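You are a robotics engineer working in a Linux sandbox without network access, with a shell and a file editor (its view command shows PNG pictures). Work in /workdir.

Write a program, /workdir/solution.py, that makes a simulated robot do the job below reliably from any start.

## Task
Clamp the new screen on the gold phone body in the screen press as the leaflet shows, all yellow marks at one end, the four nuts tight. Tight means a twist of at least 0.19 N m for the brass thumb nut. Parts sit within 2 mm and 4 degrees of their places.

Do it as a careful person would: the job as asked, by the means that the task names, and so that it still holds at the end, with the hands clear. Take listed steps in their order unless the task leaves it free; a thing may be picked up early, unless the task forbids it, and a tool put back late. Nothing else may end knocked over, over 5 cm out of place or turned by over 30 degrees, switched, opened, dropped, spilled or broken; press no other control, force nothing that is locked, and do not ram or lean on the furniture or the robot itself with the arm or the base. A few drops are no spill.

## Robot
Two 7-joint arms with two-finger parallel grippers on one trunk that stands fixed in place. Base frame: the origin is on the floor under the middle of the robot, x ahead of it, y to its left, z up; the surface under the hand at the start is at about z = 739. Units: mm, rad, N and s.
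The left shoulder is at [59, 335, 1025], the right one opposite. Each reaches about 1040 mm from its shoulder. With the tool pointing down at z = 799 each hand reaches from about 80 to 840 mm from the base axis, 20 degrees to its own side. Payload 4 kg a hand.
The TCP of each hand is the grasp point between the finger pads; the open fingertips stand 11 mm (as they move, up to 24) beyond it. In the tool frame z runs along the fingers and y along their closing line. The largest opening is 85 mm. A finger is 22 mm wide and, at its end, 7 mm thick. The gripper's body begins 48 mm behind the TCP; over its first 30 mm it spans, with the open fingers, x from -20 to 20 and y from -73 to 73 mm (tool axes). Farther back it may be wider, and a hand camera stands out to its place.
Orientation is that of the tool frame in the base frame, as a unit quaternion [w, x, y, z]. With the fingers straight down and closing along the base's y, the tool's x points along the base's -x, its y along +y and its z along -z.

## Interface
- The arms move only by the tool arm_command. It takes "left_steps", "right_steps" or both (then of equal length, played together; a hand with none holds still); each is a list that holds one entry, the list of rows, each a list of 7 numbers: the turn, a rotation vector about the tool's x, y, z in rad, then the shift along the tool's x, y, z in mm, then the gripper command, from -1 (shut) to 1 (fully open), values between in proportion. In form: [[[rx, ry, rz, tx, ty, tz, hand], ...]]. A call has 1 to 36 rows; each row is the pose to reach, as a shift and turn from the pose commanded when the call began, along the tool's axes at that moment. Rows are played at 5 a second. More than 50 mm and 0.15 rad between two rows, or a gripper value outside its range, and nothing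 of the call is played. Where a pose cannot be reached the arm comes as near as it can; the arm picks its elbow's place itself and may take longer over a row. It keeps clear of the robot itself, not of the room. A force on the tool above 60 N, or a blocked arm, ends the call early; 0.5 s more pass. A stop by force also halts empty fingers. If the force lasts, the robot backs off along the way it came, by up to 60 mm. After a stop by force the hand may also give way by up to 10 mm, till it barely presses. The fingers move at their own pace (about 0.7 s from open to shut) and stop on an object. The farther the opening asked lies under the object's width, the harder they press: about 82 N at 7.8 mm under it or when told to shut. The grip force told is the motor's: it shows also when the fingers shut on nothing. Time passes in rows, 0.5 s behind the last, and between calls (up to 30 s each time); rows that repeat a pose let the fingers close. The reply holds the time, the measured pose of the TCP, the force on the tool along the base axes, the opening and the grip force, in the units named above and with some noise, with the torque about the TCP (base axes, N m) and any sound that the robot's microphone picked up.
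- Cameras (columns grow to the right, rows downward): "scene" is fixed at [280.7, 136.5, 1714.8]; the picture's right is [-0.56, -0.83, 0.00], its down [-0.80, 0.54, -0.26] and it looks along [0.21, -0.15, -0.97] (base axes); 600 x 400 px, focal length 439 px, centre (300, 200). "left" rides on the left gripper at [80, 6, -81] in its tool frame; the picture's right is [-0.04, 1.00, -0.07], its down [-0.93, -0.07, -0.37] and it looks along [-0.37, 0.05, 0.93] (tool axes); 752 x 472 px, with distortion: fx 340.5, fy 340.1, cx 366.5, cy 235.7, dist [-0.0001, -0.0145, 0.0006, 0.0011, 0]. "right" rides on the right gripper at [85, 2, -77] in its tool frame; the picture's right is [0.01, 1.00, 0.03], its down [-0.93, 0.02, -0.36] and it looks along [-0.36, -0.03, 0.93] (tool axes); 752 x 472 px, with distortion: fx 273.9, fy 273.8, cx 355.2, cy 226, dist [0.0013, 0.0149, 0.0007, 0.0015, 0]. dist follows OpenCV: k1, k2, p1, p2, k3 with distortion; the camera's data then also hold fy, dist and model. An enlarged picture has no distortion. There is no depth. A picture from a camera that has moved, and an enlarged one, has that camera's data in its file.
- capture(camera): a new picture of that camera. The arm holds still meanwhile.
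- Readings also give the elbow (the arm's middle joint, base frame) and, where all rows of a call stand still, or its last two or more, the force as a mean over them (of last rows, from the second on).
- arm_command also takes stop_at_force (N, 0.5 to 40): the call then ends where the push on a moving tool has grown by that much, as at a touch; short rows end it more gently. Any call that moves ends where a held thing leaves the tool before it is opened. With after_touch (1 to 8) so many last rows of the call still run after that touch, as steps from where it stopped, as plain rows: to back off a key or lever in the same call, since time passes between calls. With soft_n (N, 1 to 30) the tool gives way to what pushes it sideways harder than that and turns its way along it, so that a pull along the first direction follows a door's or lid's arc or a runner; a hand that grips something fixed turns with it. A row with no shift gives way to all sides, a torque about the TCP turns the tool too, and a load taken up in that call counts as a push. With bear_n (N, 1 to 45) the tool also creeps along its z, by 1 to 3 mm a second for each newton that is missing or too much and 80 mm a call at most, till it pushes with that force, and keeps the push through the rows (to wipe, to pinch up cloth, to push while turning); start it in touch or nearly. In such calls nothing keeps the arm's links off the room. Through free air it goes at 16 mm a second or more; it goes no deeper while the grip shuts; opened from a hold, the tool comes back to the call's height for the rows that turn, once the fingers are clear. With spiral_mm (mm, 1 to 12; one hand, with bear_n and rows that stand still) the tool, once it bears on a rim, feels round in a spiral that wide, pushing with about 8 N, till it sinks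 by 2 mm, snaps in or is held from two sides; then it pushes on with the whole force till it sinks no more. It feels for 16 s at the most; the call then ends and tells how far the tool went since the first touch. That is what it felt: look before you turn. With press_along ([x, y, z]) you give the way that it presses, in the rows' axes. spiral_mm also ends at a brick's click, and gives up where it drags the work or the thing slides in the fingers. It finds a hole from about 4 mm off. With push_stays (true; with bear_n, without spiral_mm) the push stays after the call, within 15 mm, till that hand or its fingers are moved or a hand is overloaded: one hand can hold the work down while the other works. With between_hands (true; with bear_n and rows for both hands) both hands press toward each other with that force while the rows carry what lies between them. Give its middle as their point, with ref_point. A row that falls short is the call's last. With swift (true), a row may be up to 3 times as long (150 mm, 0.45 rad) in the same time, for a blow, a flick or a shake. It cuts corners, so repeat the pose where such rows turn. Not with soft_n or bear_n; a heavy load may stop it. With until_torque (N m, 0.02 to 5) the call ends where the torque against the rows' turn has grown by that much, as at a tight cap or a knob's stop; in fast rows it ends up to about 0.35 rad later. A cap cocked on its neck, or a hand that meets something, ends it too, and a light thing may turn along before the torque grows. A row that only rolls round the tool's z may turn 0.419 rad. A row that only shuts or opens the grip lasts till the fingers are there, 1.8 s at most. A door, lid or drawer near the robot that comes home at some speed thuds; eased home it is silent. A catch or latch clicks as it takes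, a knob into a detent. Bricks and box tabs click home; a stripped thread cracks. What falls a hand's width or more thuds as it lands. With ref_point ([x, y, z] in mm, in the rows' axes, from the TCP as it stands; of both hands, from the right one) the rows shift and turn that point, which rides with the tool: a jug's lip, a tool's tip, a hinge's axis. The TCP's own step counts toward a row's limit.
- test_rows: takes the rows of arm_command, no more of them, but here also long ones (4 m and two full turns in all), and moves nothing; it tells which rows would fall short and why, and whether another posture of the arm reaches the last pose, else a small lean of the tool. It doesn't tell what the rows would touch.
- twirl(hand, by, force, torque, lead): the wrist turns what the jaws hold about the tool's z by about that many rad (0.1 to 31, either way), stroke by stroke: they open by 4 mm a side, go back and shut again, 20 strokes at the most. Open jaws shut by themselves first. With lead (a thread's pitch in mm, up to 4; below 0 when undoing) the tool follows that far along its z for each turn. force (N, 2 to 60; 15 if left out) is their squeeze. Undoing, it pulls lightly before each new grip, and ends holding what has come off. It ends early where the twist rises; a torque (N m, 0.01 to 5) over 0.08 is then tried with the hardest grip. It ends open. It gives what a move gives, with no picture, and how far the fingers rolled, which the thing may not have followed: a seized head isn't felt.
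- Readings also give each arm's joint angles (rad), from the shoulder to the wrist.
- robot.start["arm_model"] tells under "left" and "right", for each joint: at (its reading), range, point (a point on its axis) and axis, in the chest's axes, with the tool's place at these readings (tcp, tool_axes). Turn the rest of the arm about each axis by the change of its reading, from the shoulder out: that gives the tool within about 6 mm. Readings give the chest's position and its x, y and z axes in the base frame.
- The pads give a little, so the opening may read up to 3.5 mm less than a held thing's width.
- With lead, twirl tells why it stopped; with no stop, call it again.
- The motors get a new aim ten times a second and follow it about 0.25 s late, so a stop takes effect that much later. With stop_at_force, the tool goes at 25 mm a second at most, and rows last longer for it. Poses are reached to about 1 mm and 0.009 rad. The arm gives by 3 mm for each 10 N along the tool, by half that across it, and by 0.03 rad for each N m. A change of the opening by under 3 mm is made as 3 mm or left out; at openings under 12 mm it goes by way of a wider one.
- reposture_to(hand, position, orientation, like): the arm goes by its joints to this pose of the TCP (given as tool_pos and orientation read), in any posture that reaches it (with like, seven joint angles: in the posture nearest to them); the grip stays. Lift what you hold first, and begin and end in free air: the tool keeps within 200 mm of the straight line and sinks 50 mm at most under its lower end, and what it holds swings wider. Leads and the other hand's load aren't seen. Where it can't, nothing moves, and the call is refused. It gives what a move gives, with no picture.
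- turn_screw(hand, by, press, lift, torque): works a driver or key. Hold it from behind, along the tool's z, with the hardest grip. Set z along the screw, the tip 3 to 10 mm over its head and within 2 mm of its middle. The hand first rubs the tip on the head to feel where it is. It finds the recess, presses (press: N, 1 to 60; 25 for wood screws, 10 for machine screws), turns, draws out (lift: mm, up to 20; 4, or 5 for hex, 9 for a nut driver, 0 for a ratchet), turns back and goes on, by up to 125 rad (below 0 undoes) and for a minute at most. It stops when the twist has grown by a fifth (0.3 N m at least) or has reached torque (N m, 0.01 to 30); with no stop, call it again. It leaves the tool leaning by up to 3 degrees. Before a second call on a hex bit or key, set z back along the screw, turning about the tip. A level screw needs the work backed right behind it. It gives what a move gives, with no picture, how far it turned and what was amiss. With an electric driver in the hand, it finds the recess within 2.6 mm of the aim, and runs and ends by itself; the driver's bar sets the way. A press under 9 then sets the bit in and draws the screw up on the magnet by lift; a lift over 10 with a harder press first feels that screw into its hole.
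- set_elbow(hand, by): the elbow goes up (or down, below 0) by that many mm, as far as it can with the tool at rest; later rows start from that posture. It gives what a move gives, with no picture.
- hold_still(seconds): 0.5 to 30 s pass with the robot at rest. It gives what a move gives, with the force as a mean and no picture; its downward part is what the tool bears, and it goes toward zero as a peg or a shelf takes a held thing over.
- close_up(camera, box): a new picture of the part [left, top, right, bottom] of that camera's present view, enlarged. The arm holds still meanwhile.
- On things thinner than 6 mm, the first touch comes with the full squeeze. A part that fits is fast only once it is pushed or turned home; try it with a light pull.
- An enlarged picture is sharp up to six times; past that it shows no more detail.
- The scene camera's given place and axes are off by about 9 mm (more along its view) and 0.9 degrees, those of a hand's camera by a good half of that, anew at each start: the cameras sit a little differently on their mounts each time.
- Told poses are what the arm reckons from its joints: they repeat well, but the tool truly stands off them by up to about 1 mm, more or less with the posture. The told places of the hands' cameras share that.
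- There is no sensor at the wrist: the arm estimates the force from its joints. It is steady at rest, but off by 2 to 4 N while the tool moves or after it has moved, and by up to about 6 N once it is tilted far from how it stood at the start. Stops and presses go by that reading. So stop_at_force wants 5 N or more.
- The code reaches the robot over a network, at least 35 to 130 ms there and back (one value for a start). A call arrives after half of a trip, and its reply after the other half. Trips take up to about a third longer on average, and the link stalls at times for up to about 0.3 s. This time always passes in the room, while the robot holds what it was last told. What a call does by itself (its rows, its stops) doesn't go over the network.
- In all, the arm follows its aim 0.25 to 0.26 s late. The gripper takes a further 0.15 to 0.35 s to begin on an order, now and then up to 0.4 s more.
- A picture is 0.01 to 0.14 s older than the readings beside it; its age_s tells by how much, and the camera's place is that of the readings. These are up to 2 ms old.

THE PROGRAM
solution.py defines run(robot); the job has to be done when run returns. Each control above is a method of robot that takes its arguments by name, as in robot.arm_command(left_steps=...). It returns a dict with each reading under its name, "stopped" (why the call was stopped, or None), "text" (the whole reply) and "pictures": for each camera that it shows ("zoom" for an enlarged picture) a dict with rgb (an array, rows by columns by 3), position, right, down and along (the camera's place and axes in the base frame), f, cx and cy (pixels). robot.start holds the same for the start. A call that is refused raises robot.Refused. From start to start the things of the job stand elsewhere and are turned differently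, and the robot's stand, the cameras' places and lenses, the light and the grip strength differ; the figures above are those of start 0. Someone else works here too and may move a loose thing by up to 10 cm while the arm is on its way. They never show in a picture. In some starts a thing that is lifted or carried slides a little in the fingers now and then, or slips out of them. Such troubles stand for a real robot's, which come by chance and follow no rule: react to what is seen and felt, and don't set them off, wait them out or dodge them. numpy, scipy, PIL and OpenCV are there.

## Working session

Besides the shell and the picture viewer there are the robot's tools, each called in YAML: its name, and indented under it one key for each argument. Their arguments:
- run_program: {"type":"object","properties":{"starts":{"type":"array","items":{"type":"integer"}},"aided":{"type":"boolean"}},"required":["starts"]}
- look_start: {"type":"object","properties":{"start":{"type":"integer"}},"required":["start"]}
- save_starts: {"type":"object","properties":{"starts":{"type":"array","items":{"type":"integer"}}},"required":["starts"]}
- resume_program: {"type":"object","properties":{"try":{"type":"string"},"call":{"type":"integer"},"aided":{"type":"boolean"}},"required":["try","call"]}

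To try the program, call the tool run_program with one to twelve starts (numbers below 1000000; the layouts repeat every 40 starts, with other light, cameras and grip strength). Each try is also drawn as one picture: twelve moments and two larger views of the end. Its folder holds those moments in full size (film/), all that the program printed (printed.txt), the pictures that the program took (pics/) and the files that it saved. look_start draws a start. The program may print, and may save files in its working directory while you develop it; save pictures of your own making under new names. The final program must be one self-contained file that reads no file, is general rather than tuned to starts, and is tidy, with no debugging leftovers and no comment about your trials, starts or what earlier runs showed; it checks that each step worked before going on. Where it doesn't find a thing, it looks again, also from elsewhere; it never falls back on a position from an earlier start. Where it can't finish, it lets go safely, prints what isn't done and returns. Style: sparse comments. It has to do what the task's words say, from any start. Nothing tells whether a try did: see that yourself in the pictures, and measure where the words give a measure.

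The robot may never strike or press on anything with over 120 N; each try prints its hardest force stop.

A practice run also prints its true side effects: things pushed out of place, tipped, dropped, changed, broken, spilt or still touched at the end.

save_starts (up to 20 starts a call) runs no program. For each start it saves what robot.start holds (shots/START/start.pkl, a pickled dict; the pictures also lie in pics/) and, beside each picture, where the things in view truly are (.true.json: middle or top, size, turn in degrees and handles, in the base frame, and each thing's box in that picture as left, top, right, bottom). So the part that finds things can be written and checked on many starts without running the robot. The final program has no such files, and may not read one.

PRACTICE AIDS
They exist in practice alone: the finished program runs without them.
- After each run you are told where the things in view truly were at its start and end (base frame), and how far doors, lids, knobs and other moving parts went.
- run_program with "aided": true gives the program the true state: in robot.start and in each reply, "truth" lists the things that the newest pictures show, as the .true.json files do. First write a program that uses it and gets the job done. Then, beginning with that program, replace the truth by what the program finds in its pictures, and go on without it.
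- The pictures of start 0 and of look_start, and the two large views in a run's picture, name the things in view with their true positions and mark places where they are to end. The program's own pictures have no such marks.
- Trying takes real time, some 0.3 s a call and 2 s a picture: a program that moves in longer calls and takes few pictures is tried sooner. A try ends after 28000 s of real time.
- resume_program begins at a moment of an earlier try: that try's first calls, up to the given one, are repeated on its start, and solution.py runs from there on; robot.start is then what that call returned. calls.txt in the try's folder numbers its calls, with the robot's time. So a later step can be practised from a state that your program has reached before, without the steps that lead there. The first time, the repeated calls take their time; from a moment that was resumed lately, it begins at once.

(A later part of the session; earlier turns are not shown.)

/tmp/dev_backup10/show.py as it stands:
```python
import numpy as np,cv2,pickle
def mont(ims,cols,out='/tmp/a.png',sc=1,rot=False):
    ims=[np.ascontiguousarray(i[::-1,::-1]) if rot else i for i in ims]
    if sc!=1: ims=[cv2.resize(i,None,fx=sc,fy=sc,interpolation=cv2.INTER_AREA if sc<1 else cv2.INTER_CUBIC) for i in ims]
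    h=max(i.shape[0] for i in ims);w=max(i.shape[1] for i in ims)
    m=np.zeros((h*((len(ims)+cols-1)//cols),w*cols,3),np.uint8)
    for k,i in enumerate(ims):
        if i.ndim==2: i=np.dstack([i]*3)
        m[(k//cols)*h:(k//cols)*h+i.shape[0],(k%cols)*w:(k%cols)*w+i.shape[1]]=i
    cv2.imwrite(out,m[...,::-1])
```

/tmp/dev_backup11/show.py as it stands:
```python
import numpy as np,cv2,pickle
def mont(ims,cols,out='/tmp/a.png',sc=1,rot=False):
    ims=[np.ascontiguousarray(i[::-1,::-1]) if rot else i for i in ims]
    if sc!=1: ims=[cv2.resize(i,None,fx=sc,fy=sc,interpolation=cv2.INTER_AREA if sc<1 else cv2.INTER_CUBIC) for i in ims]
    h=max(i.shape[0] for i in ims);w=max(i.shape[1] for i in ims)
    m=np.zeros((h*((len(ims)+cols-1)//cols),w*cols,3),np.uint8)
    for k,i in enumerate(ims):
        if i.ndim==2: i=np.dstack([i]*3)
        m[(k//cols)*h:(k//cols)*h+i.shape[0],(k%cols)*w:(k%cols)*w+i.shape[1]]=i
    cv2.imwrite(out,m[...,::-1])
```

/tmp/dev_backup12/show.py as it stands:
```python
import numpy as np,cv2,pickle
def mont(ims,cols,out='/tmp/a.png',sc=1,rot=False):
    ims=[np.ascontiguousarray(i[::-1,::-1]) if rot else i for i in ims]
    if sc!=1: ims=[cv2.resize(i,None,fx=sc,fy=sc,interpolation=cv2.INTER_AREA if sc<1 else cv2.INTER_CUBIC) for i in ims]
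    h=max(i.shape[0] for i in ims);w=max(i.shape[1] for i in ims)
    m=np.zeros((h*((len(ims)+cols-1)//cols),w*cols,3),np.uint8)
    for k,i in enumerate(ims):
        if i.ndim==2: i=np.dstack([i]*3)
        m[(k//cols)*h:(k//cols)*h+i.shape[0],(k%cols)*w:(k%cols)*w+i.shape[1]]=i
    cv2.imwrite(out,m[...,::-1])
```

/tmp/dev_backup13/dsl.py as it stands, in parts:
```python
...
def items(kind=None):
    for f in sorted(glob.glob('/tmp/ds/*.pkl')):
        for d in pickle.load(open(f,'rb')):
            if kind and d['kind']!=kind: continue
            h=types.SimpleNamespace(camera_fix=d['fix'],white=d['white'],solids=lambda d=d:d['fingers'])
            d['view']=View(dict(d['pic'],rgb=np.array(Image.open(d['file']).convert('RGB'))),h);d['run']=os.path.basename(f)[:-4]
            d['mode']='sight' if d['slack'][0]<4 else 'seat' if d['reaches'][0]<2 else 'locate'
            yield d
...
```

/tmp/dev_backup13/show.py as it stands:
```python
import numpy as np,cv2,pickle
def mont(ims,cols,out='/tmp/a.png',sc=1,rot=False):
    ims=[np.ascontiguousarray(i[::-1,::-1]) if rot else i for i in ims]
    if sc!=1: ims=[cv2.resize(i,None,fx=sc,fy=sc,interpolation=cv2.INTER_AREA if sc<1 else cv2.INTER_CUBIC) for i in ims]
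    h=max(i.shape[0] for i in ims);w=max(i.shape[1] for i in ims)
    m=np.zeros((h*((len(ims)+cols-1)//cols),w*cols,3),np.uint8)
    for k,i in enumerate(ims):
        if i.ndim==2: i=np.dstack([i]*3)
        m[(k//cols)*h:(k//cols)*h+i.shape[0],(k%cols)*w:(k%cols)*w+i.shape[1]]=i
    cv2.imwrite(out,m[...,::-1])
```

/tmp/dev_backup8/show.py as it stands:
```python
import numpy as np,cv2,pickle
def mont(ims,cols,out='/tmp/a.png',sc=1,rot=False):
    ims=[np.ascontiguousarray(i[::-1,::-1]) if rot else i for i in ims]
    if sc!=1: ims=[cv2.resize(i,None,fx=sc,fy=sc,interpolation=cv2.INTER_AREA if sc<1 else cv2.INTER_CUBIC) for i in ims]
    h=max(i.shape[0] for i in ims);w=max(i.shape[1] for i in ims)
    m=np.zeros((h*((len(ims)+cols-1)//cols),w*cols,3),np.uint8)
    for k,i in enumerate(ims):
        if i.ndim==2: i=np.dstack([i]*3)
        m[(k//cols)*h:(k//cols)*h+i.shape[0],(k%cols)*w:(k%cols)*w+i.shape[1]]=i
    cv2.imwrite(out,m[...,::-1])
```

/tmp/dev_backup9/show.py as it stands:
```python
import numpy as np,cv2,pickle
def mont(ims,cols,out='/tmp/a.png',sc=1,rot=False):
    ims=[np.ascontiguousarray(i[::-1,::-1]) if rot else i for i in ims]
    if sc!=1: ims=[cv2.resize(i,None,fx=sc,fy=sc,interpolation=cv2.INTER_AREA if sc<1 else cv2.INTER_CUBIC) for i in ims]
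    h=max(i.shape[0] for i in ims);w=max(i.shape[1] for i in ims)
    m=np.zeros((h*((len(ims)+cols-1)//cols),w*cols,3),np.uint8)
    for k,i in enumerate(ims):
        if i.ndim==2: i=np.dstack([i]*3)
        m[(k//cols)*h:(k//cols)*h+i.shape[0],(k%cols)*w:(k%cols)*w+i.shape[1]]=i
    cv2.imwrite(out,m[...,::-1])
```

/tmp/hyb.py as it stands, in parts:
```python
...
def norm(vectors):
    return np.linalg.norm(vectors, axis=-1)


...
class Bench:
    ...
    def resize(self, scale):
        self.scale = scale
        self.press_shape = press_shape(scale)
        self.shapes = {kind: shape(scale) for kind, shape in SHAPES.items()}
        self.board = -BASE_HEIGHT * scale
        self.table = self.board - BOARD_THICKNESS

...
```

run_program:
  starts: [520002,530003,540005,550015,560017,570021,580022,590024,600025,610030,620035,630039]

```text
start 520002: the program ran to its end; ended at 963 s after 448 calls; force stops 0; side effects: none; picture: runs/061_start520002/film.png
truly, at the start (base frame, mm): green mould end middle [770.0, -58.0, 765.0], turned 173.0 degrees; blue clamp bar middle [706.0, 173.0, 764.0], turned 81.0 degrees; green mould end middle [758.0, -163.0, 765.0], turned 173.0 degrees; blue clamp bar middle [655.0, -375.0, 764.0], turned 90.0 degrees; gold phone body middle [657.0, 89.0, 764.0], turned 82.0 degrees; new white screen middle [743.0, 74.0, 761.0], turned 80.0 degrees; orange foam pad middle [614.0, -271.0, 759.0], turned -97.0 degrees; black pressure plate middle [702.0, -282.0, 764.0], turned 83.0 degrees; brass thumb nut middle [688.0, 230.0, 760.0], turned -20.0 degrees; brass thumb nut middle [744.0, 211.0, 760.0], turned -29.0 degrees; brass thumb nut middle [605.0, -415.0, 760.0], turned 159.0 degrees; brass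 thumb nut middle [679.0, -440.0, 760.0], turned -175.0 degrees; screen press middle [659.0, -98.0, 782.0], turned -97.0 degrees; grey job board middle [688.0, -102.0, 753.0], turned -97.0 degrees; blue contact plate middle [577.0, -562.0, 762.0], turned -104.0 degrees
truly, at the end (base frame, mm): green mould end middle [652.0, -162.0, 779.0], turned -97.0 degrees; blue clamp bar middle [655.0, -131.0, 801.0], turned 83.0 degrees; green mould end middle [667.0, -33.0, 779.0], turned 83.0 degrees; blue clamp bar middle [663.0, -63.0, 801.0], turned 84.0 degrees; gold phone body middle [659.0, -98.0, 776.0], turned -97.0 degrees; new white screen middle [660.0, -98.0, 782.0], turned -97.0 degrees; orange foam pad middle [659.0, -98.0, 786.0], turned -96.0 degrees; black pressure plate middle [658.0, -99.0, 793.0], turned 83.0 degrees; brass thumb nut middle [613.0, -58.0, 813.0], turned -5.0 degrees; brass thumb nut middle [713.0, -69.0, 813.0], turned -48.0 degrees; brass thumb nut middle [705.0, -137.0, 813.0], turned -115.0 degrees; brass thumb nut middle [605.0, -125.0, 813.0], turned -78.0 degrees; blue contact plate middle [577.0, -562.0, 762.0], turned -104.0 degrees; test fixture middle [563.0, -692.0, 771.0], turned -104.0 degrees; green radio board middle [651.0, -581.0, 762.0], turned -104.0 degrees; beige job board middle [586.0, -698.0, 754.0], turned -104.0 degrees
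Trying the nut again: it slipped out of the fingers

start 530003: the program ran to its end; ended at 749 s after 356 calls; force stops 0; side effects: none; picture: runs/061_start530003/film.png
truly, at the start (base frame, mm): green mould end middle [660.0, -2.0, 768.0], turned -175.0 degrees; blue clamp bar middle [558.0, 229.0, 768.0], turned -84.0 degrees; green mould end middle [652.0, -100.0, 768.0], turned -6.0 degrees; blue clamp bar middle [565.0, -326.0, 768.0], turned 91.0 degrees; gold phone body middle [612.0, -227.0, 767.0], turned 78.0 degrees; new white screen middle [612.0, 131.0, 765.0], turned -111.0 degrees; orange foam pad middle [524.0, -228.0, 764.0], turned -89.0 degrees; black pressure plate middle [507.0, 133.0, 768.0], turned -127.0 degrees; brass thumb nut middle [529.0, 278.0, 763.0], turned 151.0 degrees; brass thumb nut middle [574.0, 293.0, 763.0], turned -159.0 degrees; brass thumb nut middle [520.0, -370.0, 763.0], turned 110.0 degrees; brass thumb nut middle [605.0, -362.0, 763.0], turned 173.0 degrees; screen press middle [547.0, -49.0, 785.0], turned -89.0 degrees; blue contact plate middle [537.0, -505.0, 766.0], turned -107.0 degrees; grey job board middle [576.0, -48.0, 756.0], turned -89.0 degrees; leaflet middle [790.0, -162.0, 882.0], turned -90.0 degrees
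truly, at the end (base frame, mm): green mould end middle [546.0, 15.0, 782.0], turned 91.0 degrees; blue clamp bar middle [547.0, -16.0, 804.0], turned -89.0 degrees; green mould end middle [548.0, -112.0, 782.0], turned -89.0 degrees; blue clamp bar middle [548.0, -81.0, 804.0], turned 91.0 degrees; gold phone body middle [547.0, -49.0, 779.0], turned -89.0 degrees; new white screen middle [547.0, -48.0, 785.0], turned -89.0 degrees; orange foam pad middle [546.0, -49.0, 789.0], turned -89.0 degrees; black pressure plate middle [546.0, -50.0, 796.0], turned -90.0 degrees; brass thumb nut middle [596.0, -14.0, 815.0], turned -176.0 degrees; brass thumb nut middle [496.0, -16.0, 815.0], turned -131.0 degrees; brass thumb nut middle [597.0, -81.0, 815.0], turned -130.0 degrees; brass thumb nut middle [497.0, -82.0, 815.0], turned -41.0 degrees; blue contact plate middle [537.0, -505.0, 766.0], turned -107.0 degrees; test fixture middle [515.0, -643.0, 776.0], turned -107.0 degrees; green radio board middle [615.0, -530.0, 766.0], turned -107.0 degrees; beige job board middle [540.0, -651.0, 758.0], turned -107.0 degrees

start 540005: the program ran to its end; ended at 750 s after 357 calls; force stops 0; side effects: none; picture: runs/061_start540005/film.png
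truly, at the start (base frame, mm): green mould end middle [712.0, 62.0, 753.0], turned -167.0 degrees; blue clamp bar middle [628.0, 304.0, 752.0], turned 86.0 degrees; green mould end middle [712.0, -29.0, 753.0], turned 5.0 degrees; blue clamp bar middle [597.0, -239.0, 752.0], turned 91.0 degrees; gold phone body middle [662.0, -150.0, 752.0], turned -93.0 degrees; new white screen middle [688.0, 199.0, 750.0], turned -108.0 degrees; orange foam pad middle [573.0, -144.0, 749.0], turned -93.0 degrees; black pressure plate middle [578.0, 202.0, 752.0], turned 93.0 degrees; brass thumb nut middle [580.0, 365.0, 748.0], turned -118.0 degrees; brass thumb nut middle [664.0, 341.0, 748.0], turned -143.0 degrees; brass thumb nut middle [580.0, -279.0, 748.0], turned -10.0 degrees; brass thumb nut middle [645.0, -307.0, 748.0], turned -118.0 degrees; blue contact plate middle [565.0, -453.0, 752.0], turned -96.0 degrees; screen press middle [608.0, 29.0, 769.0], turned -93.0 degrees; grey job board middle [638.0, 27.0, 742.0], turned -93.0 degrees; green radio board middle [647.0, -462.0, 751.0], turned -96.0 degrees
truly, at the end (base frame, mm): green mould end middle [605.0, -33.0, 766.0], turned -94.0 degrees; blue clamp bar middle [611.0, 61.0, 787.0], turned 87.0 degrees; green mould end middle [612.0, 90.0, 766.0], turned 87.0 degrees; blue clamp bar middle [607.0, -3.0, 787.0], turned 86.0 degrees; gold phone body middle [608.0, 28.0, 764.0], turned -94.0 degrees; new white screen middle [609.0, 28.0, 769.0], turned -94.0 degrees; orange foam pad middle [608.0, 29.0, 773.0], turned -94.0 degrees; black pressure plate middle [609.0, 29.0, 779.0], turned 87.0 degrees; brass thumb nut middle [659.0, 58.0, 799.0], turned -165.0 degrees; brass thumb nut middle [562.0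, 64.0, 799.0], turned 172.0 degrees; brass thumb nut middle [655.0, -7.0, 799.0], turned 38.0 degrees; brass thumb nut middle [558.0, 0.0, 799.0], turned -54.0 degrees; blue contact plate middle [565.0, -453.0, 752.0], turned -96.0 degrees; green radio board middle [647.0, -462.0, 751.0], turned -96.0 degrees; test fixture middle [570.0, -593.0, 761.0], turned -96.0 degrees; beige job board middle [596.0, -596.0, 743.0], turned -96.0 degrees

start 550015: the program ran to its end; ended at 954 s after 448 calls; force stops 0; side effects: none; picture: runs/061_start550015/film.png
truly, at the start (base frame, mm): green mould end middle [737.0, -57.0, 767.0], turned -9.0 degrees; blue clamp bar middle [668.0, 193.0, 767.0], turned -95.0 degrees; green mould end middle [731.0, -150.0, 767.0], turned 175.0 degrees; blue clamp bar middle [621.0, -370.0, 767.0], turned -95.0 degrees; gold phone body middle [611.0, 83.0, 767.0], turned 76.0 degrees; new white screen middle [707.0, 92.0, 765.0], turned -77.0 degrees; orange foam pad middle [590.0, -267.0, 763.0], turned -95.0 degrees; black pressure plate middle [670.0, -276.0, 767.0], turned 102.0 degrees; brass thumb nut middle [621.0, 248.0, 762.0], turned 147.0 degrees; brass thumb nut middle [711.0, 233.0, 762.0], turned -164.0 degrees; brass thumb nut middle [596.0, -415.0, 762.0], turned 30.0 degrees; brass thumb nut middle [654.0, -442.0, 762.0], turned -142.0 degrees; screen press middle [630.0, -88.0, 782.0], turned -95.0 degrees; grey job board middle [659.0, -90.0, 757.0], turned -95.0 degrees; blue contact plate middle [574.0, -548.0, 766.0], turned -90.0 degrees
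truly, at the end (base frame, mm): green mould end middle [622.0, -147.0, 779.0], turned -97.0 degrees; blue clamp bar middle [626.0, -119.0, 799.0], turned -97.0 degrees; green mould end middle [636.0, -32.0, 779.0], turned 84.0 degrees; blue clamp bar middle [633.0, -59.0, 799.0], turned -97.0 degrees; gold phone body middle [629.0, -90.0, 777.0], turned -97.0 degrees; new white screen middle [629.0, -90.0, 782.0], turned -97.0 degrees; orange foam pad middle [629.0, -89.0, 786.0], turned -97.0 degrees; black pressure plate middle [629.0, -89.0, 792.0], turned 83.0 degrees; brass thumb nut middle [588.0, -54.0, 810.0], turned 179.0 degrees; brass thumb nut middle [677.0, -65.0, 810.0], turned -123.0 degrees; brass thumb nut middle [670.0, -125.0, 810.0], turned 169.0 degrees; brass thumb nut middle [580.0, -114.0, 810.0], turned -9.0 degrees; blue contact plate middle [574.0, -548.0, 766.0], turned -90.0 degrees; green radio board middle [653.0, -548.0, 766.0], turned -90.0 degrees; test fixture middle [593.0, -682.0, 775.0], turned -90.0 degrees; beige job board middle [618.0, -682.0, 758.0], turned -90.0 degrees

start 560017: the program ran to its end; ended at 1003 s after 441 calls; force stops 0; side effects: none; picture: runs/061_start560017/film.png
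truly, at the start (base frame, mm): green mould end middle [794.0, 17.0, 759.0], turned -177.0 degrees; blue clamp bar middle [748.0, 253.0, 759.0], turned 93.0 degrees; green mould end middle [795.0, -113.0, 759.0], turned 18.0 degrees; blue clamp bar middle [686.0, -308.0, 759.0], turned -121.0 degrees; gold phone body middle [745.0, -223.0, 759.0], turned 56.0 degrees; new white screen middle [773.0, 153.0, 757.0], turned -94.0 degrees; orange foam pad middle [647.0, -201.0, 755.0], turned -96.0 degrees; black pressure plate middle [677.0, 156.0, 759.0], turned -78.0 degrees; brass thumb nut middle [716.0, 311.0, 754.0], turned -163.0 degrees; brass thumb nut middle [760.0, 301.0, 754.0], turned 103.0 degrees; brass thumb nut middle [644.0, -358.0, 754.0], turned -164.0 degrees; brass thumb nut middle [690.0, -364.0, 754.0], turned -174.0 degrees; white boot stick middle [519.0, -738.0, 769.0], turned -101.0 degrees; test fixture middle [578.0, -611.0, 768.0], turned -101.0 degrees; blue contact plate middle [584.0, -474.0, 758.0], turned -101.0 degrees; red press cover middle [575.0, -749.0, 766.0], turned -101.0 degrees
truly, at the end (base frame, mm): green mould end middle [697.0, 36.0, 771.0], turned 82.0 degrees; blue clamp bar middle [694.0, 7.0, 792.0], turned 82.0 degrees; green mould end middle [682.0, -79.0, 771.0], turned -98.0 degrees; blue clamp bar middle [685.0, -52.0, 792.0], turned -98.0 degrees; gold phone body middle [690.0, -22.0, 769.0], turned -98.0 degrees; new white screen middle [689.0, -21.0, 774.0], turned -98.0 degrees; orange foam pad middle [689.0, -22.0, 778.0], turned -97.0 degrees; black pressure plate middle [689.0, -21.0, 784.0], turned -98.0 degrees; brass thumb nut middle [739.0, 2.0, 802.0], turned -98.0 degrees; brass thumb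 nut middle [649.0, 14.0, 802.0], turned 177.0 degrees; brass thumb nut middle [640.0, -46.0, 802.0], turned -7.0 degrees; brass thumb nut middle [730.0, -58.0, 802.0], turned 22.0 degrees; blue contact plate middle [584.0, -474.0, 758.0], turned -101.0 degrees; test fixture middle [578.0, -611.0, 768.0], turned -101.0 degrees; green radio board middle [663.0, -490.0, 758.0], turned -101.0 degrees; beige job board middle [602.0, -616.0, 750.0], turned -101.0 degrees

start 570021: the program ran to its end; ended at 825 s after 394 calls; force stops 0; side effects: none; picture: runs/061_start570021/film.png
truly, at the start (base frame, mm): green mould end middle [661.0, 127.0, 754.0], turned 1.0 degrees; blue clamp bar middle [556.0, 335.0, 753.0], turned 95.0 degrees; green mould end middle [671.0, 29.0, 754.0], turned 10.0 degrees; blue clamp bar middle [613.0, -206.0, 753.0], turned 82.0 degrees; gold phone body middle [641.0, -101.0, 753.0], turned -84.0 degrees; new white screen middle [612.0, 248.0, 750.0], turned -74.0 degrees; orange foam pad middle [557.0, -108.0, 748.0], turned -85.0 degrees; black pressure plate middle [527.0, 237.0, 753.0], turned -85.0 degrees; brass thumb nut middle [524.0, 375.0, 749.0], turned -9.0 degrees; brass thumb nut middle [600.0, 382.0, 749.0], turned -96.0 degrees; brass thumb nut middle [577.0, -239.0, 749.0], turned 73.0 degrees; brass thumb nut middle [653.0, -258.0, 749.0], turned 54.0 degrees; screen press middle [566.0, 67.0, 772.0], turned -85.0 degrees; grey job board middle [593.0, 69.0, 742.0], turned -85.0 degrees; blue contact plate middle [513.0, -440.0, 751.0], turned -69.0 degrees; green radio board middle [585.0, -413.0, 751.0], turned -69.0 degrees
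truly, at the end (base frame, mm): green mould end middle [561.0, 132.0, 768.0], turned 95.0 degrees; blue clamp bar middle [564.0, 102.0, 791.0], turned 95.0 degrees; green mould end middle [572.0, 2.0, 768.0], turned -85.0 degrees; blue clamp bar middle [570.0, 34.0, 791.0], turned 95.0 degrees; gold phone body middle [567.0, 67.0, 766.0], turned -85.0 degrees; new white screen middle [567.0, 67.0, 771.0], turned -85.0 degrees; orange foam pad middle [567.0, 66.0, 775.0], turned -84.0 degrees; black pressure plate middle [568.0, 67.0, 782.0], turned -85.0 degrees; brass thumb nut middle [512.0, 97.0, 803.0], turned 32.0 degrees; brass thumb nut middle [614.0, 106.0, 803.0], turned -56.0 degrees; brass thumb nut middle [620.0, 38.0, 803.0], turned -123.0 degrees; brass thumb nut middle [518.0, 29.0, 803.0], turned 33.0 degrees; blue contact plate middle [513.0, -440.0, 751.0], turned -69.0 degrees; green radio board middle [585.0, -413.0, 751.0], turned -69.0 degrees; test fixture middle [578.0, -555.0, 761.0], turned -69.0 degrees; beige job board middle [600.0, -547.0, 743.0], turned -69.0 degrees
Trying the nut again: the thread did not take it

start 580022: the program ran to its end; ended at 822 s after 386 calls; force stops 0; side effects: none; picture: runs/061_start580022/film.png
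truly, at the start (base frame, mm): green mould end middle [668.0, -105.0, 762.0], turned 170.0 degrees; blue clamp bar middle [593.0, 109.0, 761.0], turned -90.0 degrees; green mould end middle [651.0, -216.0, 762.0], turned 174.0 degrees; blue clamp bar middle [563.0, -420.0, 761.0], turned 90.0 degrees; gold phone body middle [599.0, -333.0, 761.0], turned -84.0 degrees; new white screen middle [629.0, 9.0, 759.0], turned -96.0 degrees; orange foam pad middle [513.0, -324.0, 758.0], turned -96.0 degrees; black pressure plate middle [537.0, 19.0, 761.0], turned 94.0 degrees; brass thumb nut middle [552.0, 148.0, 757.0], turned 117.0 degrees; brass thumb nut middle [624.0, 167.0, 757.0], turned 156.0 degrees; brass thumb nut middle [507.0, -482.0, 757.0], turned -163.0 degrees; brass thumb nut middle [561.0, -464.0, 757.0], turned 73.0 degrees; blue contact plate middle [517.0, -581.0, 761.0], turned -96.0 degrees; green radio board middle [597.0, -590.0, 760.0], turned -96.0 degrees; test fixture middle [523.0, -718.0, 770.0], turned -96.0 degrees; beige job board middle [548.0, -721.0, 752.0], turned -96.0 degrees
truly, at the end (base frame, mm): green mould end middle [560.0, -93.0, 775.0], turned 84.0 degrees; blue clamp bar middle [557.0, -123.0, 797.0], turned -96.0 degrees; green mould end middle [547.0, -217.0, 775.0], turned -96.0 degrees; blue clamp bar middle [550.0, -187.0, 797.0], turned 84.0 degrees; gold phone body middle [553.0, -155.0, 773.0], turned -96.0 degrees; new white screen middle [553.0, -156.0, 778.0], turned -96.0 degrees; orange foam pad middle [553.0, -156.0, 782.0], turned -96.0 degrees; black pressure plate middle [553.0, -156.0, 789.0], turned 84.0 degrees; brass thumb nut middle [508.0, -118.0, 808.0], turned 20.0 degrees; brass thumb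 nut middle [605.0, -128.0, 808.0], turned 45.0 degrees; brass thumb nut middle [598.0, -192.0, 808.0], turned 157.0 degrees; brass thumb nut middle [501.0, -183.0, 808.0], turned 57.0 degrees; blue contact plate middle [517.0, -581.0, 761.0], turned -96.0 degrees; green radio board middle [597.0, -590.0, 760.0], turned -96.0 degrees; test fixture middle [523.0, -718.0, 770.0], turned -96.0 degrees; beige job board middle [548.0, -721.0, 752.0], turned -96.0 degrees

start 590024: the program ran to its end; ended at 878 s after 396 calls; force stops 0; side effects: none; picture: runs/061_start590024/film.png
truly, at the start (base frame, mm): green mould end middle [716.0, -6.0, 764.0], turned 2.0 degrees; blue clamp bar middle [618.0, 210.0, 762.0], turned 88.0 degrees; green mould end middle [705.0, -104.0, 764.0], turned 7.0 degrees; blue clamp bar middle [608.0, -353.0, 762.0], turned -92.0 degrees; gold phone body middle [660.0, -254.0, 762.0], turned 84.0 degrees; new white screen middle [669.0, 115.0, 760.0], turned -93.0 degrees; orange foam pad middle [574.0, -251.0, 759.0], turned -92.0 degrees; black pressure plate middle [588.0, 117.0, 762.0], turned -92.0 degrees; brass thumb nut middle [608.0, 275.0, 758.0], turned 117.0 degrees; brass thumb nut middle [658.0, 264.0, 758.0], turned -38.0 degrees; brass thumb nut middle [589.0, -405.0, 758.0], turned 145.0 degrees; brass thumb nut middle [645.0, -423.0, 758.0], turned 45.0 degrees; screen press middle [605.0, -68.0, 781.0], turned -92.0 degrees; blue contact plate middle [510.0, -548.0, 761.0], turned -77.0 degrees; grey job board middle [634.0, -69.0, 752.0], turned -92.0 degrees; green radio board middle [586.0, -530.0, 761.0], turned -77.0 degrees
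truly, at the end (base frame, mm): green mould end middle [603.0, -133.0, 777.0], turned -92.0 degrees; blue clamp bar middle [608.0, -34.0, 800.0], turned 88.0 degrees; green mould end middle [608.0, -3.0, 777.0], turned 88.0 degrees; blue clamp bar middle [605.0, -102.0, 800.0], turned -92.0 degrees; gold phone body middle [606.0, -67.0, 775.0], turned -92.0 degrees; new white screen middle [606.0, -69.0, 780.0], turned -92.0 degrees; orange foam pad middle [606.0, -69.0, 785.0], turned -93.0 degrees; black pressure plate middle [606.0, -68.0, 792.0], turned -93.0 degrees; brass thumb nut middle [556.0, -32.0, 812.0], turned -88.0 degrees; brass thumb nut middle [658.0, -36.0, 812.0], turned 139.0 degrees; brass thumb nut middle [655.0, -104.0, 812.0], turned 19.0 degrees; brass thumb nut middle [553.0, -99.0, 812.0], turned -82.0 degrees; blue contact plate middle [510.0, -548.0, 761.0], turned -77.0 degrees; green radio board middle [586.0, -530.0, 761.0], turned -77.0 degrees; beige job board middle [583.0, -666.0, 753.0], turned -77.0 degrees

start 600025: the program ran to its end; ended at 828 s after 369 calls; force stops 0; side effects: none; picture: runs/061_start600025/film.png
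truly, at the start (base frame, mm): green mould end middle [729.0, 64.0, 767.0], turned 5.0 degrees; blue clamp bar middle [622.0, 286.0, 766.0], turned -85.0 degrees; green mould end middle [744.0, -42.0, 767.0], turned 7.0 degrees; blue clamp bar middle [674.0, -283.0, 766.0], turned -85.0 degrees; gold phone body middle [595.0, 192.0, 766.0], turned 96.0 degrees; new white screen middle [678.0, 193.0, 763.0], turned -80.0 degrees; orange foam pad middle [628.0, -186.0, 763.0], turned -85.0 degrees; black pressure plate middle [716.0, -183.0, 766.0], turned 105.0 degrees; brass thumb nut middle [592.0, 340.0, 762.0], turned 145.0 degrees; brass thumb nut middle [648.0, 354.0, 762.0], turned 26.0 degrees; brass thumb nut middle [640.0, -346.0, 762.0], turned 22.0 degrees; brass thumb nut middle [719.0, -348.0, 762.0], turned 162.0 degrees; blue contact plate middle [672.0, -461.0, 764.0], turned -104.0 degrees; screen press middle [634.0, 0.0, 784.0], turned -85.0 degrees; grey job board middle [662.0, 3.0, 755.0], turned -85.0 degrees; green radio board middle [748.0, -480.0, 764.0], turned -104.0 degrees
truly, at the end (base frame, mm): green mould end middle [629.0, 64.0, 780.0], turned 95.0 degrees; blue clamp bar middle [631.0, 33.0, 803.0], turned -85.0 degrees; green mould end middle [640.0, -64.0, 780.0], turned -85.0 degrees; blue clamp bar middle [637.0, -34.0, 803.0], turned -85.0 degrees; gold phone body middle [634.0, 0.0, 778.0], turned -85.0 degrees; new white screen middle [635.0, 0.0, 784.0], turned -85.0 degrees; orange foam pad middle [634.0, 0.0, 788.0], turned -85.0 degrees; black pressure plate middle [634.0, 0.0, 795.0], turned 95.0 degrees; brass thumb nut middle [681.0, 38.0, 815.0], turned -119.0 degrees; brass thumb nut middle [581.0, 29.0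, 815.0], turned 116.0 degrees; brass thumb nut middle [587.0, -38.0, 815.0], turned -172.0 degrees; brass thumb nut middle [687.0, -29.0, 815.0], turned 26.0 degrees; blue contact plate middle [672.0, -461.0, 764.0], turned -104.0 degrees; test fixture middle [659.0, -594.0, 774.0], turned -104.0 degrees

start 610030: the program ran to its end; ended at 758 s after 355 calls; force stops 0; side effects: none; picture: runs/061_start610030/film.png
truly, at the start (base frame, mm): green mould end middle [634.0, 64.0, 752.0], turned 12.0 degrees; blue clamp bar middle [538.0, 274.0, 752.0], turned -89.0 degrees; green mould end middle [642.0, -36.0, 752.0], turned 11.0 degrees; blue clamp bar middle [549.0, -267.0, 752.0], turned -89.0 degrees; gold phone body middle [502.0, 177.0, 752.0], turned 100.0 degrees; new white screen middle [583.0, 178.0, 749.0], turned 101.0 degrees; orange foam pad middle [509.0, -172.0, 749.0], turned -89.0 degrees; black pressure plate middle [608.0, -169.0, 752.0], turned -93.0 degrees; brass thumb nut middle [519.0, 310.0, 747.0], turned -1.0 degrees; brass thumb nut middle [570.0, 340.0, 747.0], turned 117.0 degrees; brass thumb nut middle [514.0, -305.0, 747.0], turned 31.0 degrees; brass thumb nut middle [572.0, -317.0, 747.0], turned 10.0 degrees; screen press middle [529.0, 3.0, 769.0], turned -89.0 degrees; grey job board middle [558.0, 4.0, 741.0], turned -89.0 degrees; leaflet middle [806.0, 72.0, 867.0], turned -100.0 degrees; green radio board middle [507.0, -444.0, 750.0], turned -77.0 degrees
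truly, at the end (base frame, mm): green mould end middle [528.0, 65.0, 766.0], turned 91.0 degrees; blue clamp bar middle [530.0, -30.0, 788.0], turned -89.0 degrees; green mould end middle [530.0, -60.0, 766.0], turned -89.0 degrees; blue clamp bar middle [528.0, 35.0, 788.0], turned -89.0 degrees; gold phone body middle [528.0, 3.0, 763.0], turned -89.0 degrees; new white screen middle [529.0, 3.0, 769.0], turned -89.0 degrees; orange foam pad middle [530.0, 4.0, 773.0], turned -89.0 degrees; black pressure plate middle [530.0, 3.0, 779.0], turned -89.0 degrees; brass thumb nut middle [579.0, -30.0, 799.0], turned -62.0 degrees; brass thumb nut middle [479.0, 34.0, 799.0], turned 38.0 degrees; brass thumb nut middle [481.0, -31.0, 799.0], turned 75.0 degrees; brass thumb nut middle [578.0, 36.0, 799.0], turned 21.0 degrees; blue contact plate middle [431.0, -462.0, 750.0], turned -77.0 degrees; green radio board middle [507.0, -444.0, 750.0], turned -77.0 degrees; test fixture middle [481.0, -586.0, 759.0], turned -77.0 degrees; beige job board middle [505.0, -580.0, 742.0], turned -77.0 degrees

start 620035: the program ran to its end; ended at 908 s after 437 calls; force stops 0; side effects: none; picture: runs/061_start620035/film.png
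truly, at the start (base frame, mm): green mould end middle [653.0, -85.0, 762.0], turned -7.0 degrees; blue clamp bar middle [566.0, 161.0, 761.0], turned -92.0 degrees; green mould end middle [644.0, -181.0, 762.0], turned 178.0 degrees; blue clamp bar middle [548.0, -408.0, 761.0], turned -92.0 degrees; gold phone body middle [614.0, -306.0, 761.0], turned 96.0 degrees; new white screen middle [610.0, 53.0, 759.0], turned 101.0 degrees; orange foam pad middle [513.0, -305.0, 758.0], turned -92.0 degrees; black pressure plate middle [511.0, 61.0, 761.0], turned 73.0 degrees; brass thumb nut middle [528.0, 231.0, 757.0], turned 84.0 degrees; brass thumb nut middle [604.0, 203.0, 757.0], turned -93.0 degrees; brass thumb nut middle [508.0, -445.0, 757.0], turned 126.0 degrees; brass thumb nut middle [590.0, -445.0, 757.0], turned 126.0 degrees; screen press middle [542.0, -123.0, 779.0], turned -92.0 degrees; grey job board middle [571.0, -124.0, 750.0], turned -92.0 degrees; blue contact plate middle [528.0, -599.0, 759.0], turned -110.0 degrees; leaflet middle [858.0, -216.0, 876.0], turned -86.0 degrees
truly, at the end (base frame, mm): green mould end middle [545.0, -60.0, 776.0], turned 89.0 degrees; blue clamp bar middle [544.0, -90.0, 798.0], turned -92.0 degrees; green mould end middle [541.0, -187.0, 776.0], turned -92.0 degrees; blue clamp bar middle [541.0, -157.0, 798.0], turned -92.0 degrees; gold phone body middle [543.0, -124.0, 773.0], turned -92.0 degrees; new white screen middle [544.0, -124.0, 779.0], turned -92.0 degrees; orange foam pad middle [543.0, -125.0, 783.0], turned -92.0 degrees; black pressure plate middle [542.0, -124.0, 790.0], turned 88.0 degrees; brass thumb nut middle [494.0, -88.0, 810.0], turned 3.0 degrees; brass thumb nut middle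 [594.0, -92.0, 810.0], turned 179.0 degrees; brass thumb nut middle [491.0, -155.0, 810.0], turned 159.0 degrees; brass thumb nut middle [592.0, -159.0, 810.0], turned 115.0 degrees; blue contact plate middle [528.0, -599.0, 759.0], turned -110.0 degrees; green radio board middle [600.0, -625.0, 759.0], turned -110.0 degrees; test fixture middle [503.0, -727.0, 768.0], turned -110.0 degrees; beige job board middle [525.0, -735.0, 751.0], turned -110.0 degrees
Trying the screen again: it slipped out of the fingers

start 630039: the program ran to its end; ended at 1012 s after 474 calls; force stops 0; side effects: none; picture: runs/061_start630039/film.png
truly, at the start (base frame, mm): green mould end middle [643.0, 19.0, 762.0], turned -6.0 degrees; blue clamp bar middle [541.0, 226.0, 761.0], turned 90.0 degrees; green mould end middle [618.0, -88.0, 762.0], turned 1.0 degrees; blue clamp bar middle [531.0, -304.0, 761.0], turned 92.0 degrees; gold phone body middle [501.0, 132.0, 761.0], turned 90.0 degrees; new white screen middle [594.0, 130.0, 759.0], turned -93.0 degrees; orange foam pad middle [500.0, -212.0, 758.0], turned -90.0 degrees; black pressure plate middle [596.0, -210.0, 761.0], turned 90.0 degrees; brass thumb nut middle [525.0, 264.0, 757.0], turned 162.0 degrees; brass thumb nut middle [568.0, 283.0, 757.0], turned 134.0 degrees; brass thumb nut middle [494.0, -350.0, 757.0], turned -134.0 degrees; brass thumb nut middle [567.0, -345.0, 757.0], turned 1.0 degrees; screen press middle [525.0, -40.0, 779.0], turned -90.0 degrees; blue contact plate middle [464.0, -546.0, 759.0], turned -83.0 degrees; green radio board middle [537.0, -537.0, 759.0], turned -83.0 degrees; grey job board middle [555.0, -40.0, 751.0], turned -90.0 degrees
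truly, at the end (base frame, mm): green mould end middle [526.0, 22.0, 775.0], turned 90.0 degrees; blue clamp bar middle [526.0, -72.0, 797.0], turned 90.0 degrees; green mould end middle [525.0, -102.0, 775.0], turned -91.0 degrees; blue clamp bar middle [526.0, -7.0, 797.0], turned 90.0 degrees; gold phone body middle [526.0, -40.0, 773.0], turned -90.0 degrees; new white screen middle [526.0, -40.0, 778.0], turned -90.0 degrees; orange foam pad middle [525.0, -40.0, 782.0], turned -90.0 degrees; black pressure plate middle [525.0, -39.0, 789.0], turned 90.0 degrees; brass thumb nut middle [574.0, -73.0, 808.0], turned -34.0 degrees; brass thumb nut middle [574.0, -8.0, 808.0], turned -46.0 degrees; brass thumb nut middle [476.0, -72.0, 808.0], turned 106.0 degrees; brass thumb nut middle [477.0, -7.0, 808.0], turned -24.0 degrees; blue contact plate middle [464.0, -546.0, 759.0], turned -83.0 degrees; green radio board middle [537.0, -537.0, 759.0], turned -83.0 degrees; test fixture middle [498.0, -668.0, 768.0], turned -83.0 degrees; beige job board middle [521.0, -665.0, 752.0], turned -83.0 degrees
Trying the nut again: the thread did not take it
Trying the nut again: the fingers did not get hold
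```

```bash
cd /workdir && ls runs/061_start520002 runs/061_start520002/film | head -40; cat > /tmp/chk61.py <<'E'
import numpy as np
# mould, bar, mould, bar, body, screen, foam, plate, nuts: x y z yaw; first entry is the press's turn at the start
D={520002:(-97,[(652,-162,779,-97),(655,-131,801,83),(667,-33,779,83),(663,-63,801,84),(659,-98,776,-97),(660,-98,782,-97),(659,-98,786,-96),(658,-99,793,83)],[(613,-58,813),(713,-69,813),(705,-137,813),(605,-125,813)]),
530003:(-89,[(546,15,782,91),(547,-16,804,-89),(548,-112,782,-89),(548,-81,804,91),(547,-49,779,-89),(547,-48,785,-89),(546,-49,789,-89),(546,-50,796,-90)],[(596,-14,815),(496,-16,815),(597,-81,815),(497,-82,815)]),
540005:(-93,[(605,-33,766,-94),(611,61,787,87),(612,90,766,87),(607,-3,787,86),(608,28,764,-94),(609,28,769,-94),(608,29,773,-94),(609,29,779,87)],[(659,58,799),(562,64,799),(655,-7,799),(558,0,799)]),
550015:(-95,[(622,-147,779,-97),(626,-119,799,-97),(636,-32,779,84),(633,-59,799,-97),(629,-90,777,-97),(629,-90,782,-97),(629,-89,786,-97),(629,-89,792,83)],[(588,-54,810),(677,-65,810),(670,-125,810),(580,-114,810)]),
560017:(-96,[(697,36,771,82),(694,7,792,82),(682,-79,771,-98),(685,-52,792,-98),(690,-22,769,-98),(689,-21,774,-98),(689,-22,778,-97),(689,-21,784,-98)],[(739,2,802),(649,14,802),(640,-46,802),(730,-58,802)]),
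570021:(-85,[(561,132,768,95),(564,102,791,95),(572,2,768,-85),(570,34,791,95),(567,67,766,-85),(567,67,771,-85),(567,66,775,-84),(568,67,782,-85)],[(512,97,803),(614,106,803),(620,38,803),(518,29,803)]),
580022:(-96,[(560,-93,775,84),(557,-123,797,-96),(547,-217,775,-96),(550,-187,797,84),(553,-155,773,-96),(553,-156,778,-96),(553,-156,782,-96),(553,-156,789,84)],[(508,-118,808),(605,-128,808),(598,-192,808),(501,-183,808)]),
590024:(-92,[(603,-133,777,-92),(608,-34,800,88),(608,-3,777,88),(605,-102,800,-92),(606,-67,775,-92),(606,-69,780,-92),(606,-69,785,-93),(606,-68,792,-93)],[(556,-32,812),(658,-36,812),(655,-104,812),(553,-99,812)]),
600025:(-85,[(629,64,780,95),(631,33,803,-85),(640,-64,780,-85),(637,-34,803,-85),(634,0,778,-85),(635,0,784,-85),(634,0,788,-85),(634,0,795,95)],[(681,38,815),(581,29,815),(587,-38,815),(687,-29,815)]),
610030:(-89,[(528,65,766,91),(530,-30,788,-89),(530,-60,766,-89),(528,35,788,-89),(528,3,763,-89),(529,3,769,-89),(530,4,773,-89),(530,3,779,-89)],[(579,-30,799),(479,34,799),(481,-31,799),(578,36,799)]),
620035:(-92,[(545,-60,776,89),(544,-90,798,-92),(541,-187,776,-92),(541,-157,798,-92),(543,-124,773,-92),(544,-124,779,-92),(543,-125,783,-92),(542,-124,790,88)],[(494,-88,810),(594,-92,810),(491,-155,810),(592,-159,810)]),
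630039:(-90,[(526,22,775,90),(526,-72,797,90),(525,-102,775,-91),(526,-7,797,90),(526,-40,773,-90),(526,-40,778,-90),(525,-40,782,-90),(525,-39,789,90)],[(574,-73,808),(574,-8,808),(476,-72,808),(477,-7,808)])}
for s,(y0,P,N) in D.items():
    P=np.array(P,float);N=np.array(N,float);c=N[:,:2].mean(0)
    sc=np.linalg.norm(N[:,:2]-c,axis=1).mean()/np.hypot(32,48)
    off=np.linalg.norm(np.r_[P[4:,:2],[P[[0,2],:2].mean(0),P[[1,3],:2].mean(0)]]-c,axis=1)
    yaw=np.abs((P[:,3]-np.median(P[:,3]%180)+90)%180-90).max()
    marks=np.abs((P[4:6,3]-y0+180)%360-180).max()
    print(s,'max off %.1f mm'%off.max(),'max turn %.1f'%yaw,'body/screen vs press %.0f'%marks,'nut height spread',np.ptp(N[:,2]),'nut over bar %.1f'%((N[:,2].mean()-P[1,2])/sc))
E
python /tmp/chk61.py; python - <<'E'
import glob,os,sys,numpy as np
sys.path.insert(0,'/workdir/dev')
from PIL import Image
from show import mont
ims=[]
for d in sorted(glob.glob('/workdir/runs/061_*')):
    f=sorted(glob.glob(d+'/pics/*.png'),key=lambda f:int(os.path.basename(f).split('_')[0]))[-1]
    ims.append(np.array(Image.open(f).convert('RGB').resize((752,472))))
mont(ims,3,'/tmp/m.png',sc=0.75)
E
```

```text
runs/061_start520002:
calls.txt
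film
film.png
pics
printed.txt
solution.py

runs/061_start520002/film:
00_0s.png
01_36s.png
02_80s.png
03_117s.png
04_169s.png
05_238s.png
06_303s.png
07_421s.png
08_585s.png
09_722s.png
10_847s.png
11_963s.png
520002 max off 2.0 mm max turn 1.0 body/screen vs press 0 nut height spread 0.0 nut over bar 11.4
530003 max off 1.8 mm max turn 1.0 body/screen vs press 0 nut height spread 0.0 nut over bar 10.6
540005 max off 0.9 mm max turn 1.0 body/screen vs press 1 nut height spread 0.0 nut over bar 11.9
550015 max off 0.9 mm max turn 1.0 body/screen vs press 2 nut height spread 0.0 nut over bar 11.7
560017 max off 1.1 mm max turn 1.0 body/screen vs press 2 nut height spread 0.0 nut over bar 10.6
570021 max off 2.1 mm max turn 1.0 body/screen vs press 0 nut height spread 0.0 nut over bar 11.3
580022 max off 0.8 mm max turn 0.0 body/screen vs press 0 nut height spread 0.0 nut over bar 10.8
590024 max off 1.3 mm max turn 1.0 body/screen vs press 0 nut height spread 0.0 nut over bar 11.3
600025 max off 1.0 mm max turn 0.0 body/screen vs press 0 nut height spread 0.0 nut over bar 11.5
610030 max off 1.9 mm max turn 0.0 body/screen vs press 0 nut height spread 0.0 nut over bar 10.7
620035 max off 1.5 mm max turn 1.0 body/screen vs press 0 nut height spread 0.0 nut over bar 11.5
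630039 max off 1.0 mm max turn 1.0 body/screen vs press 0 nut height spread 0.0 nut over bar 10.8
```

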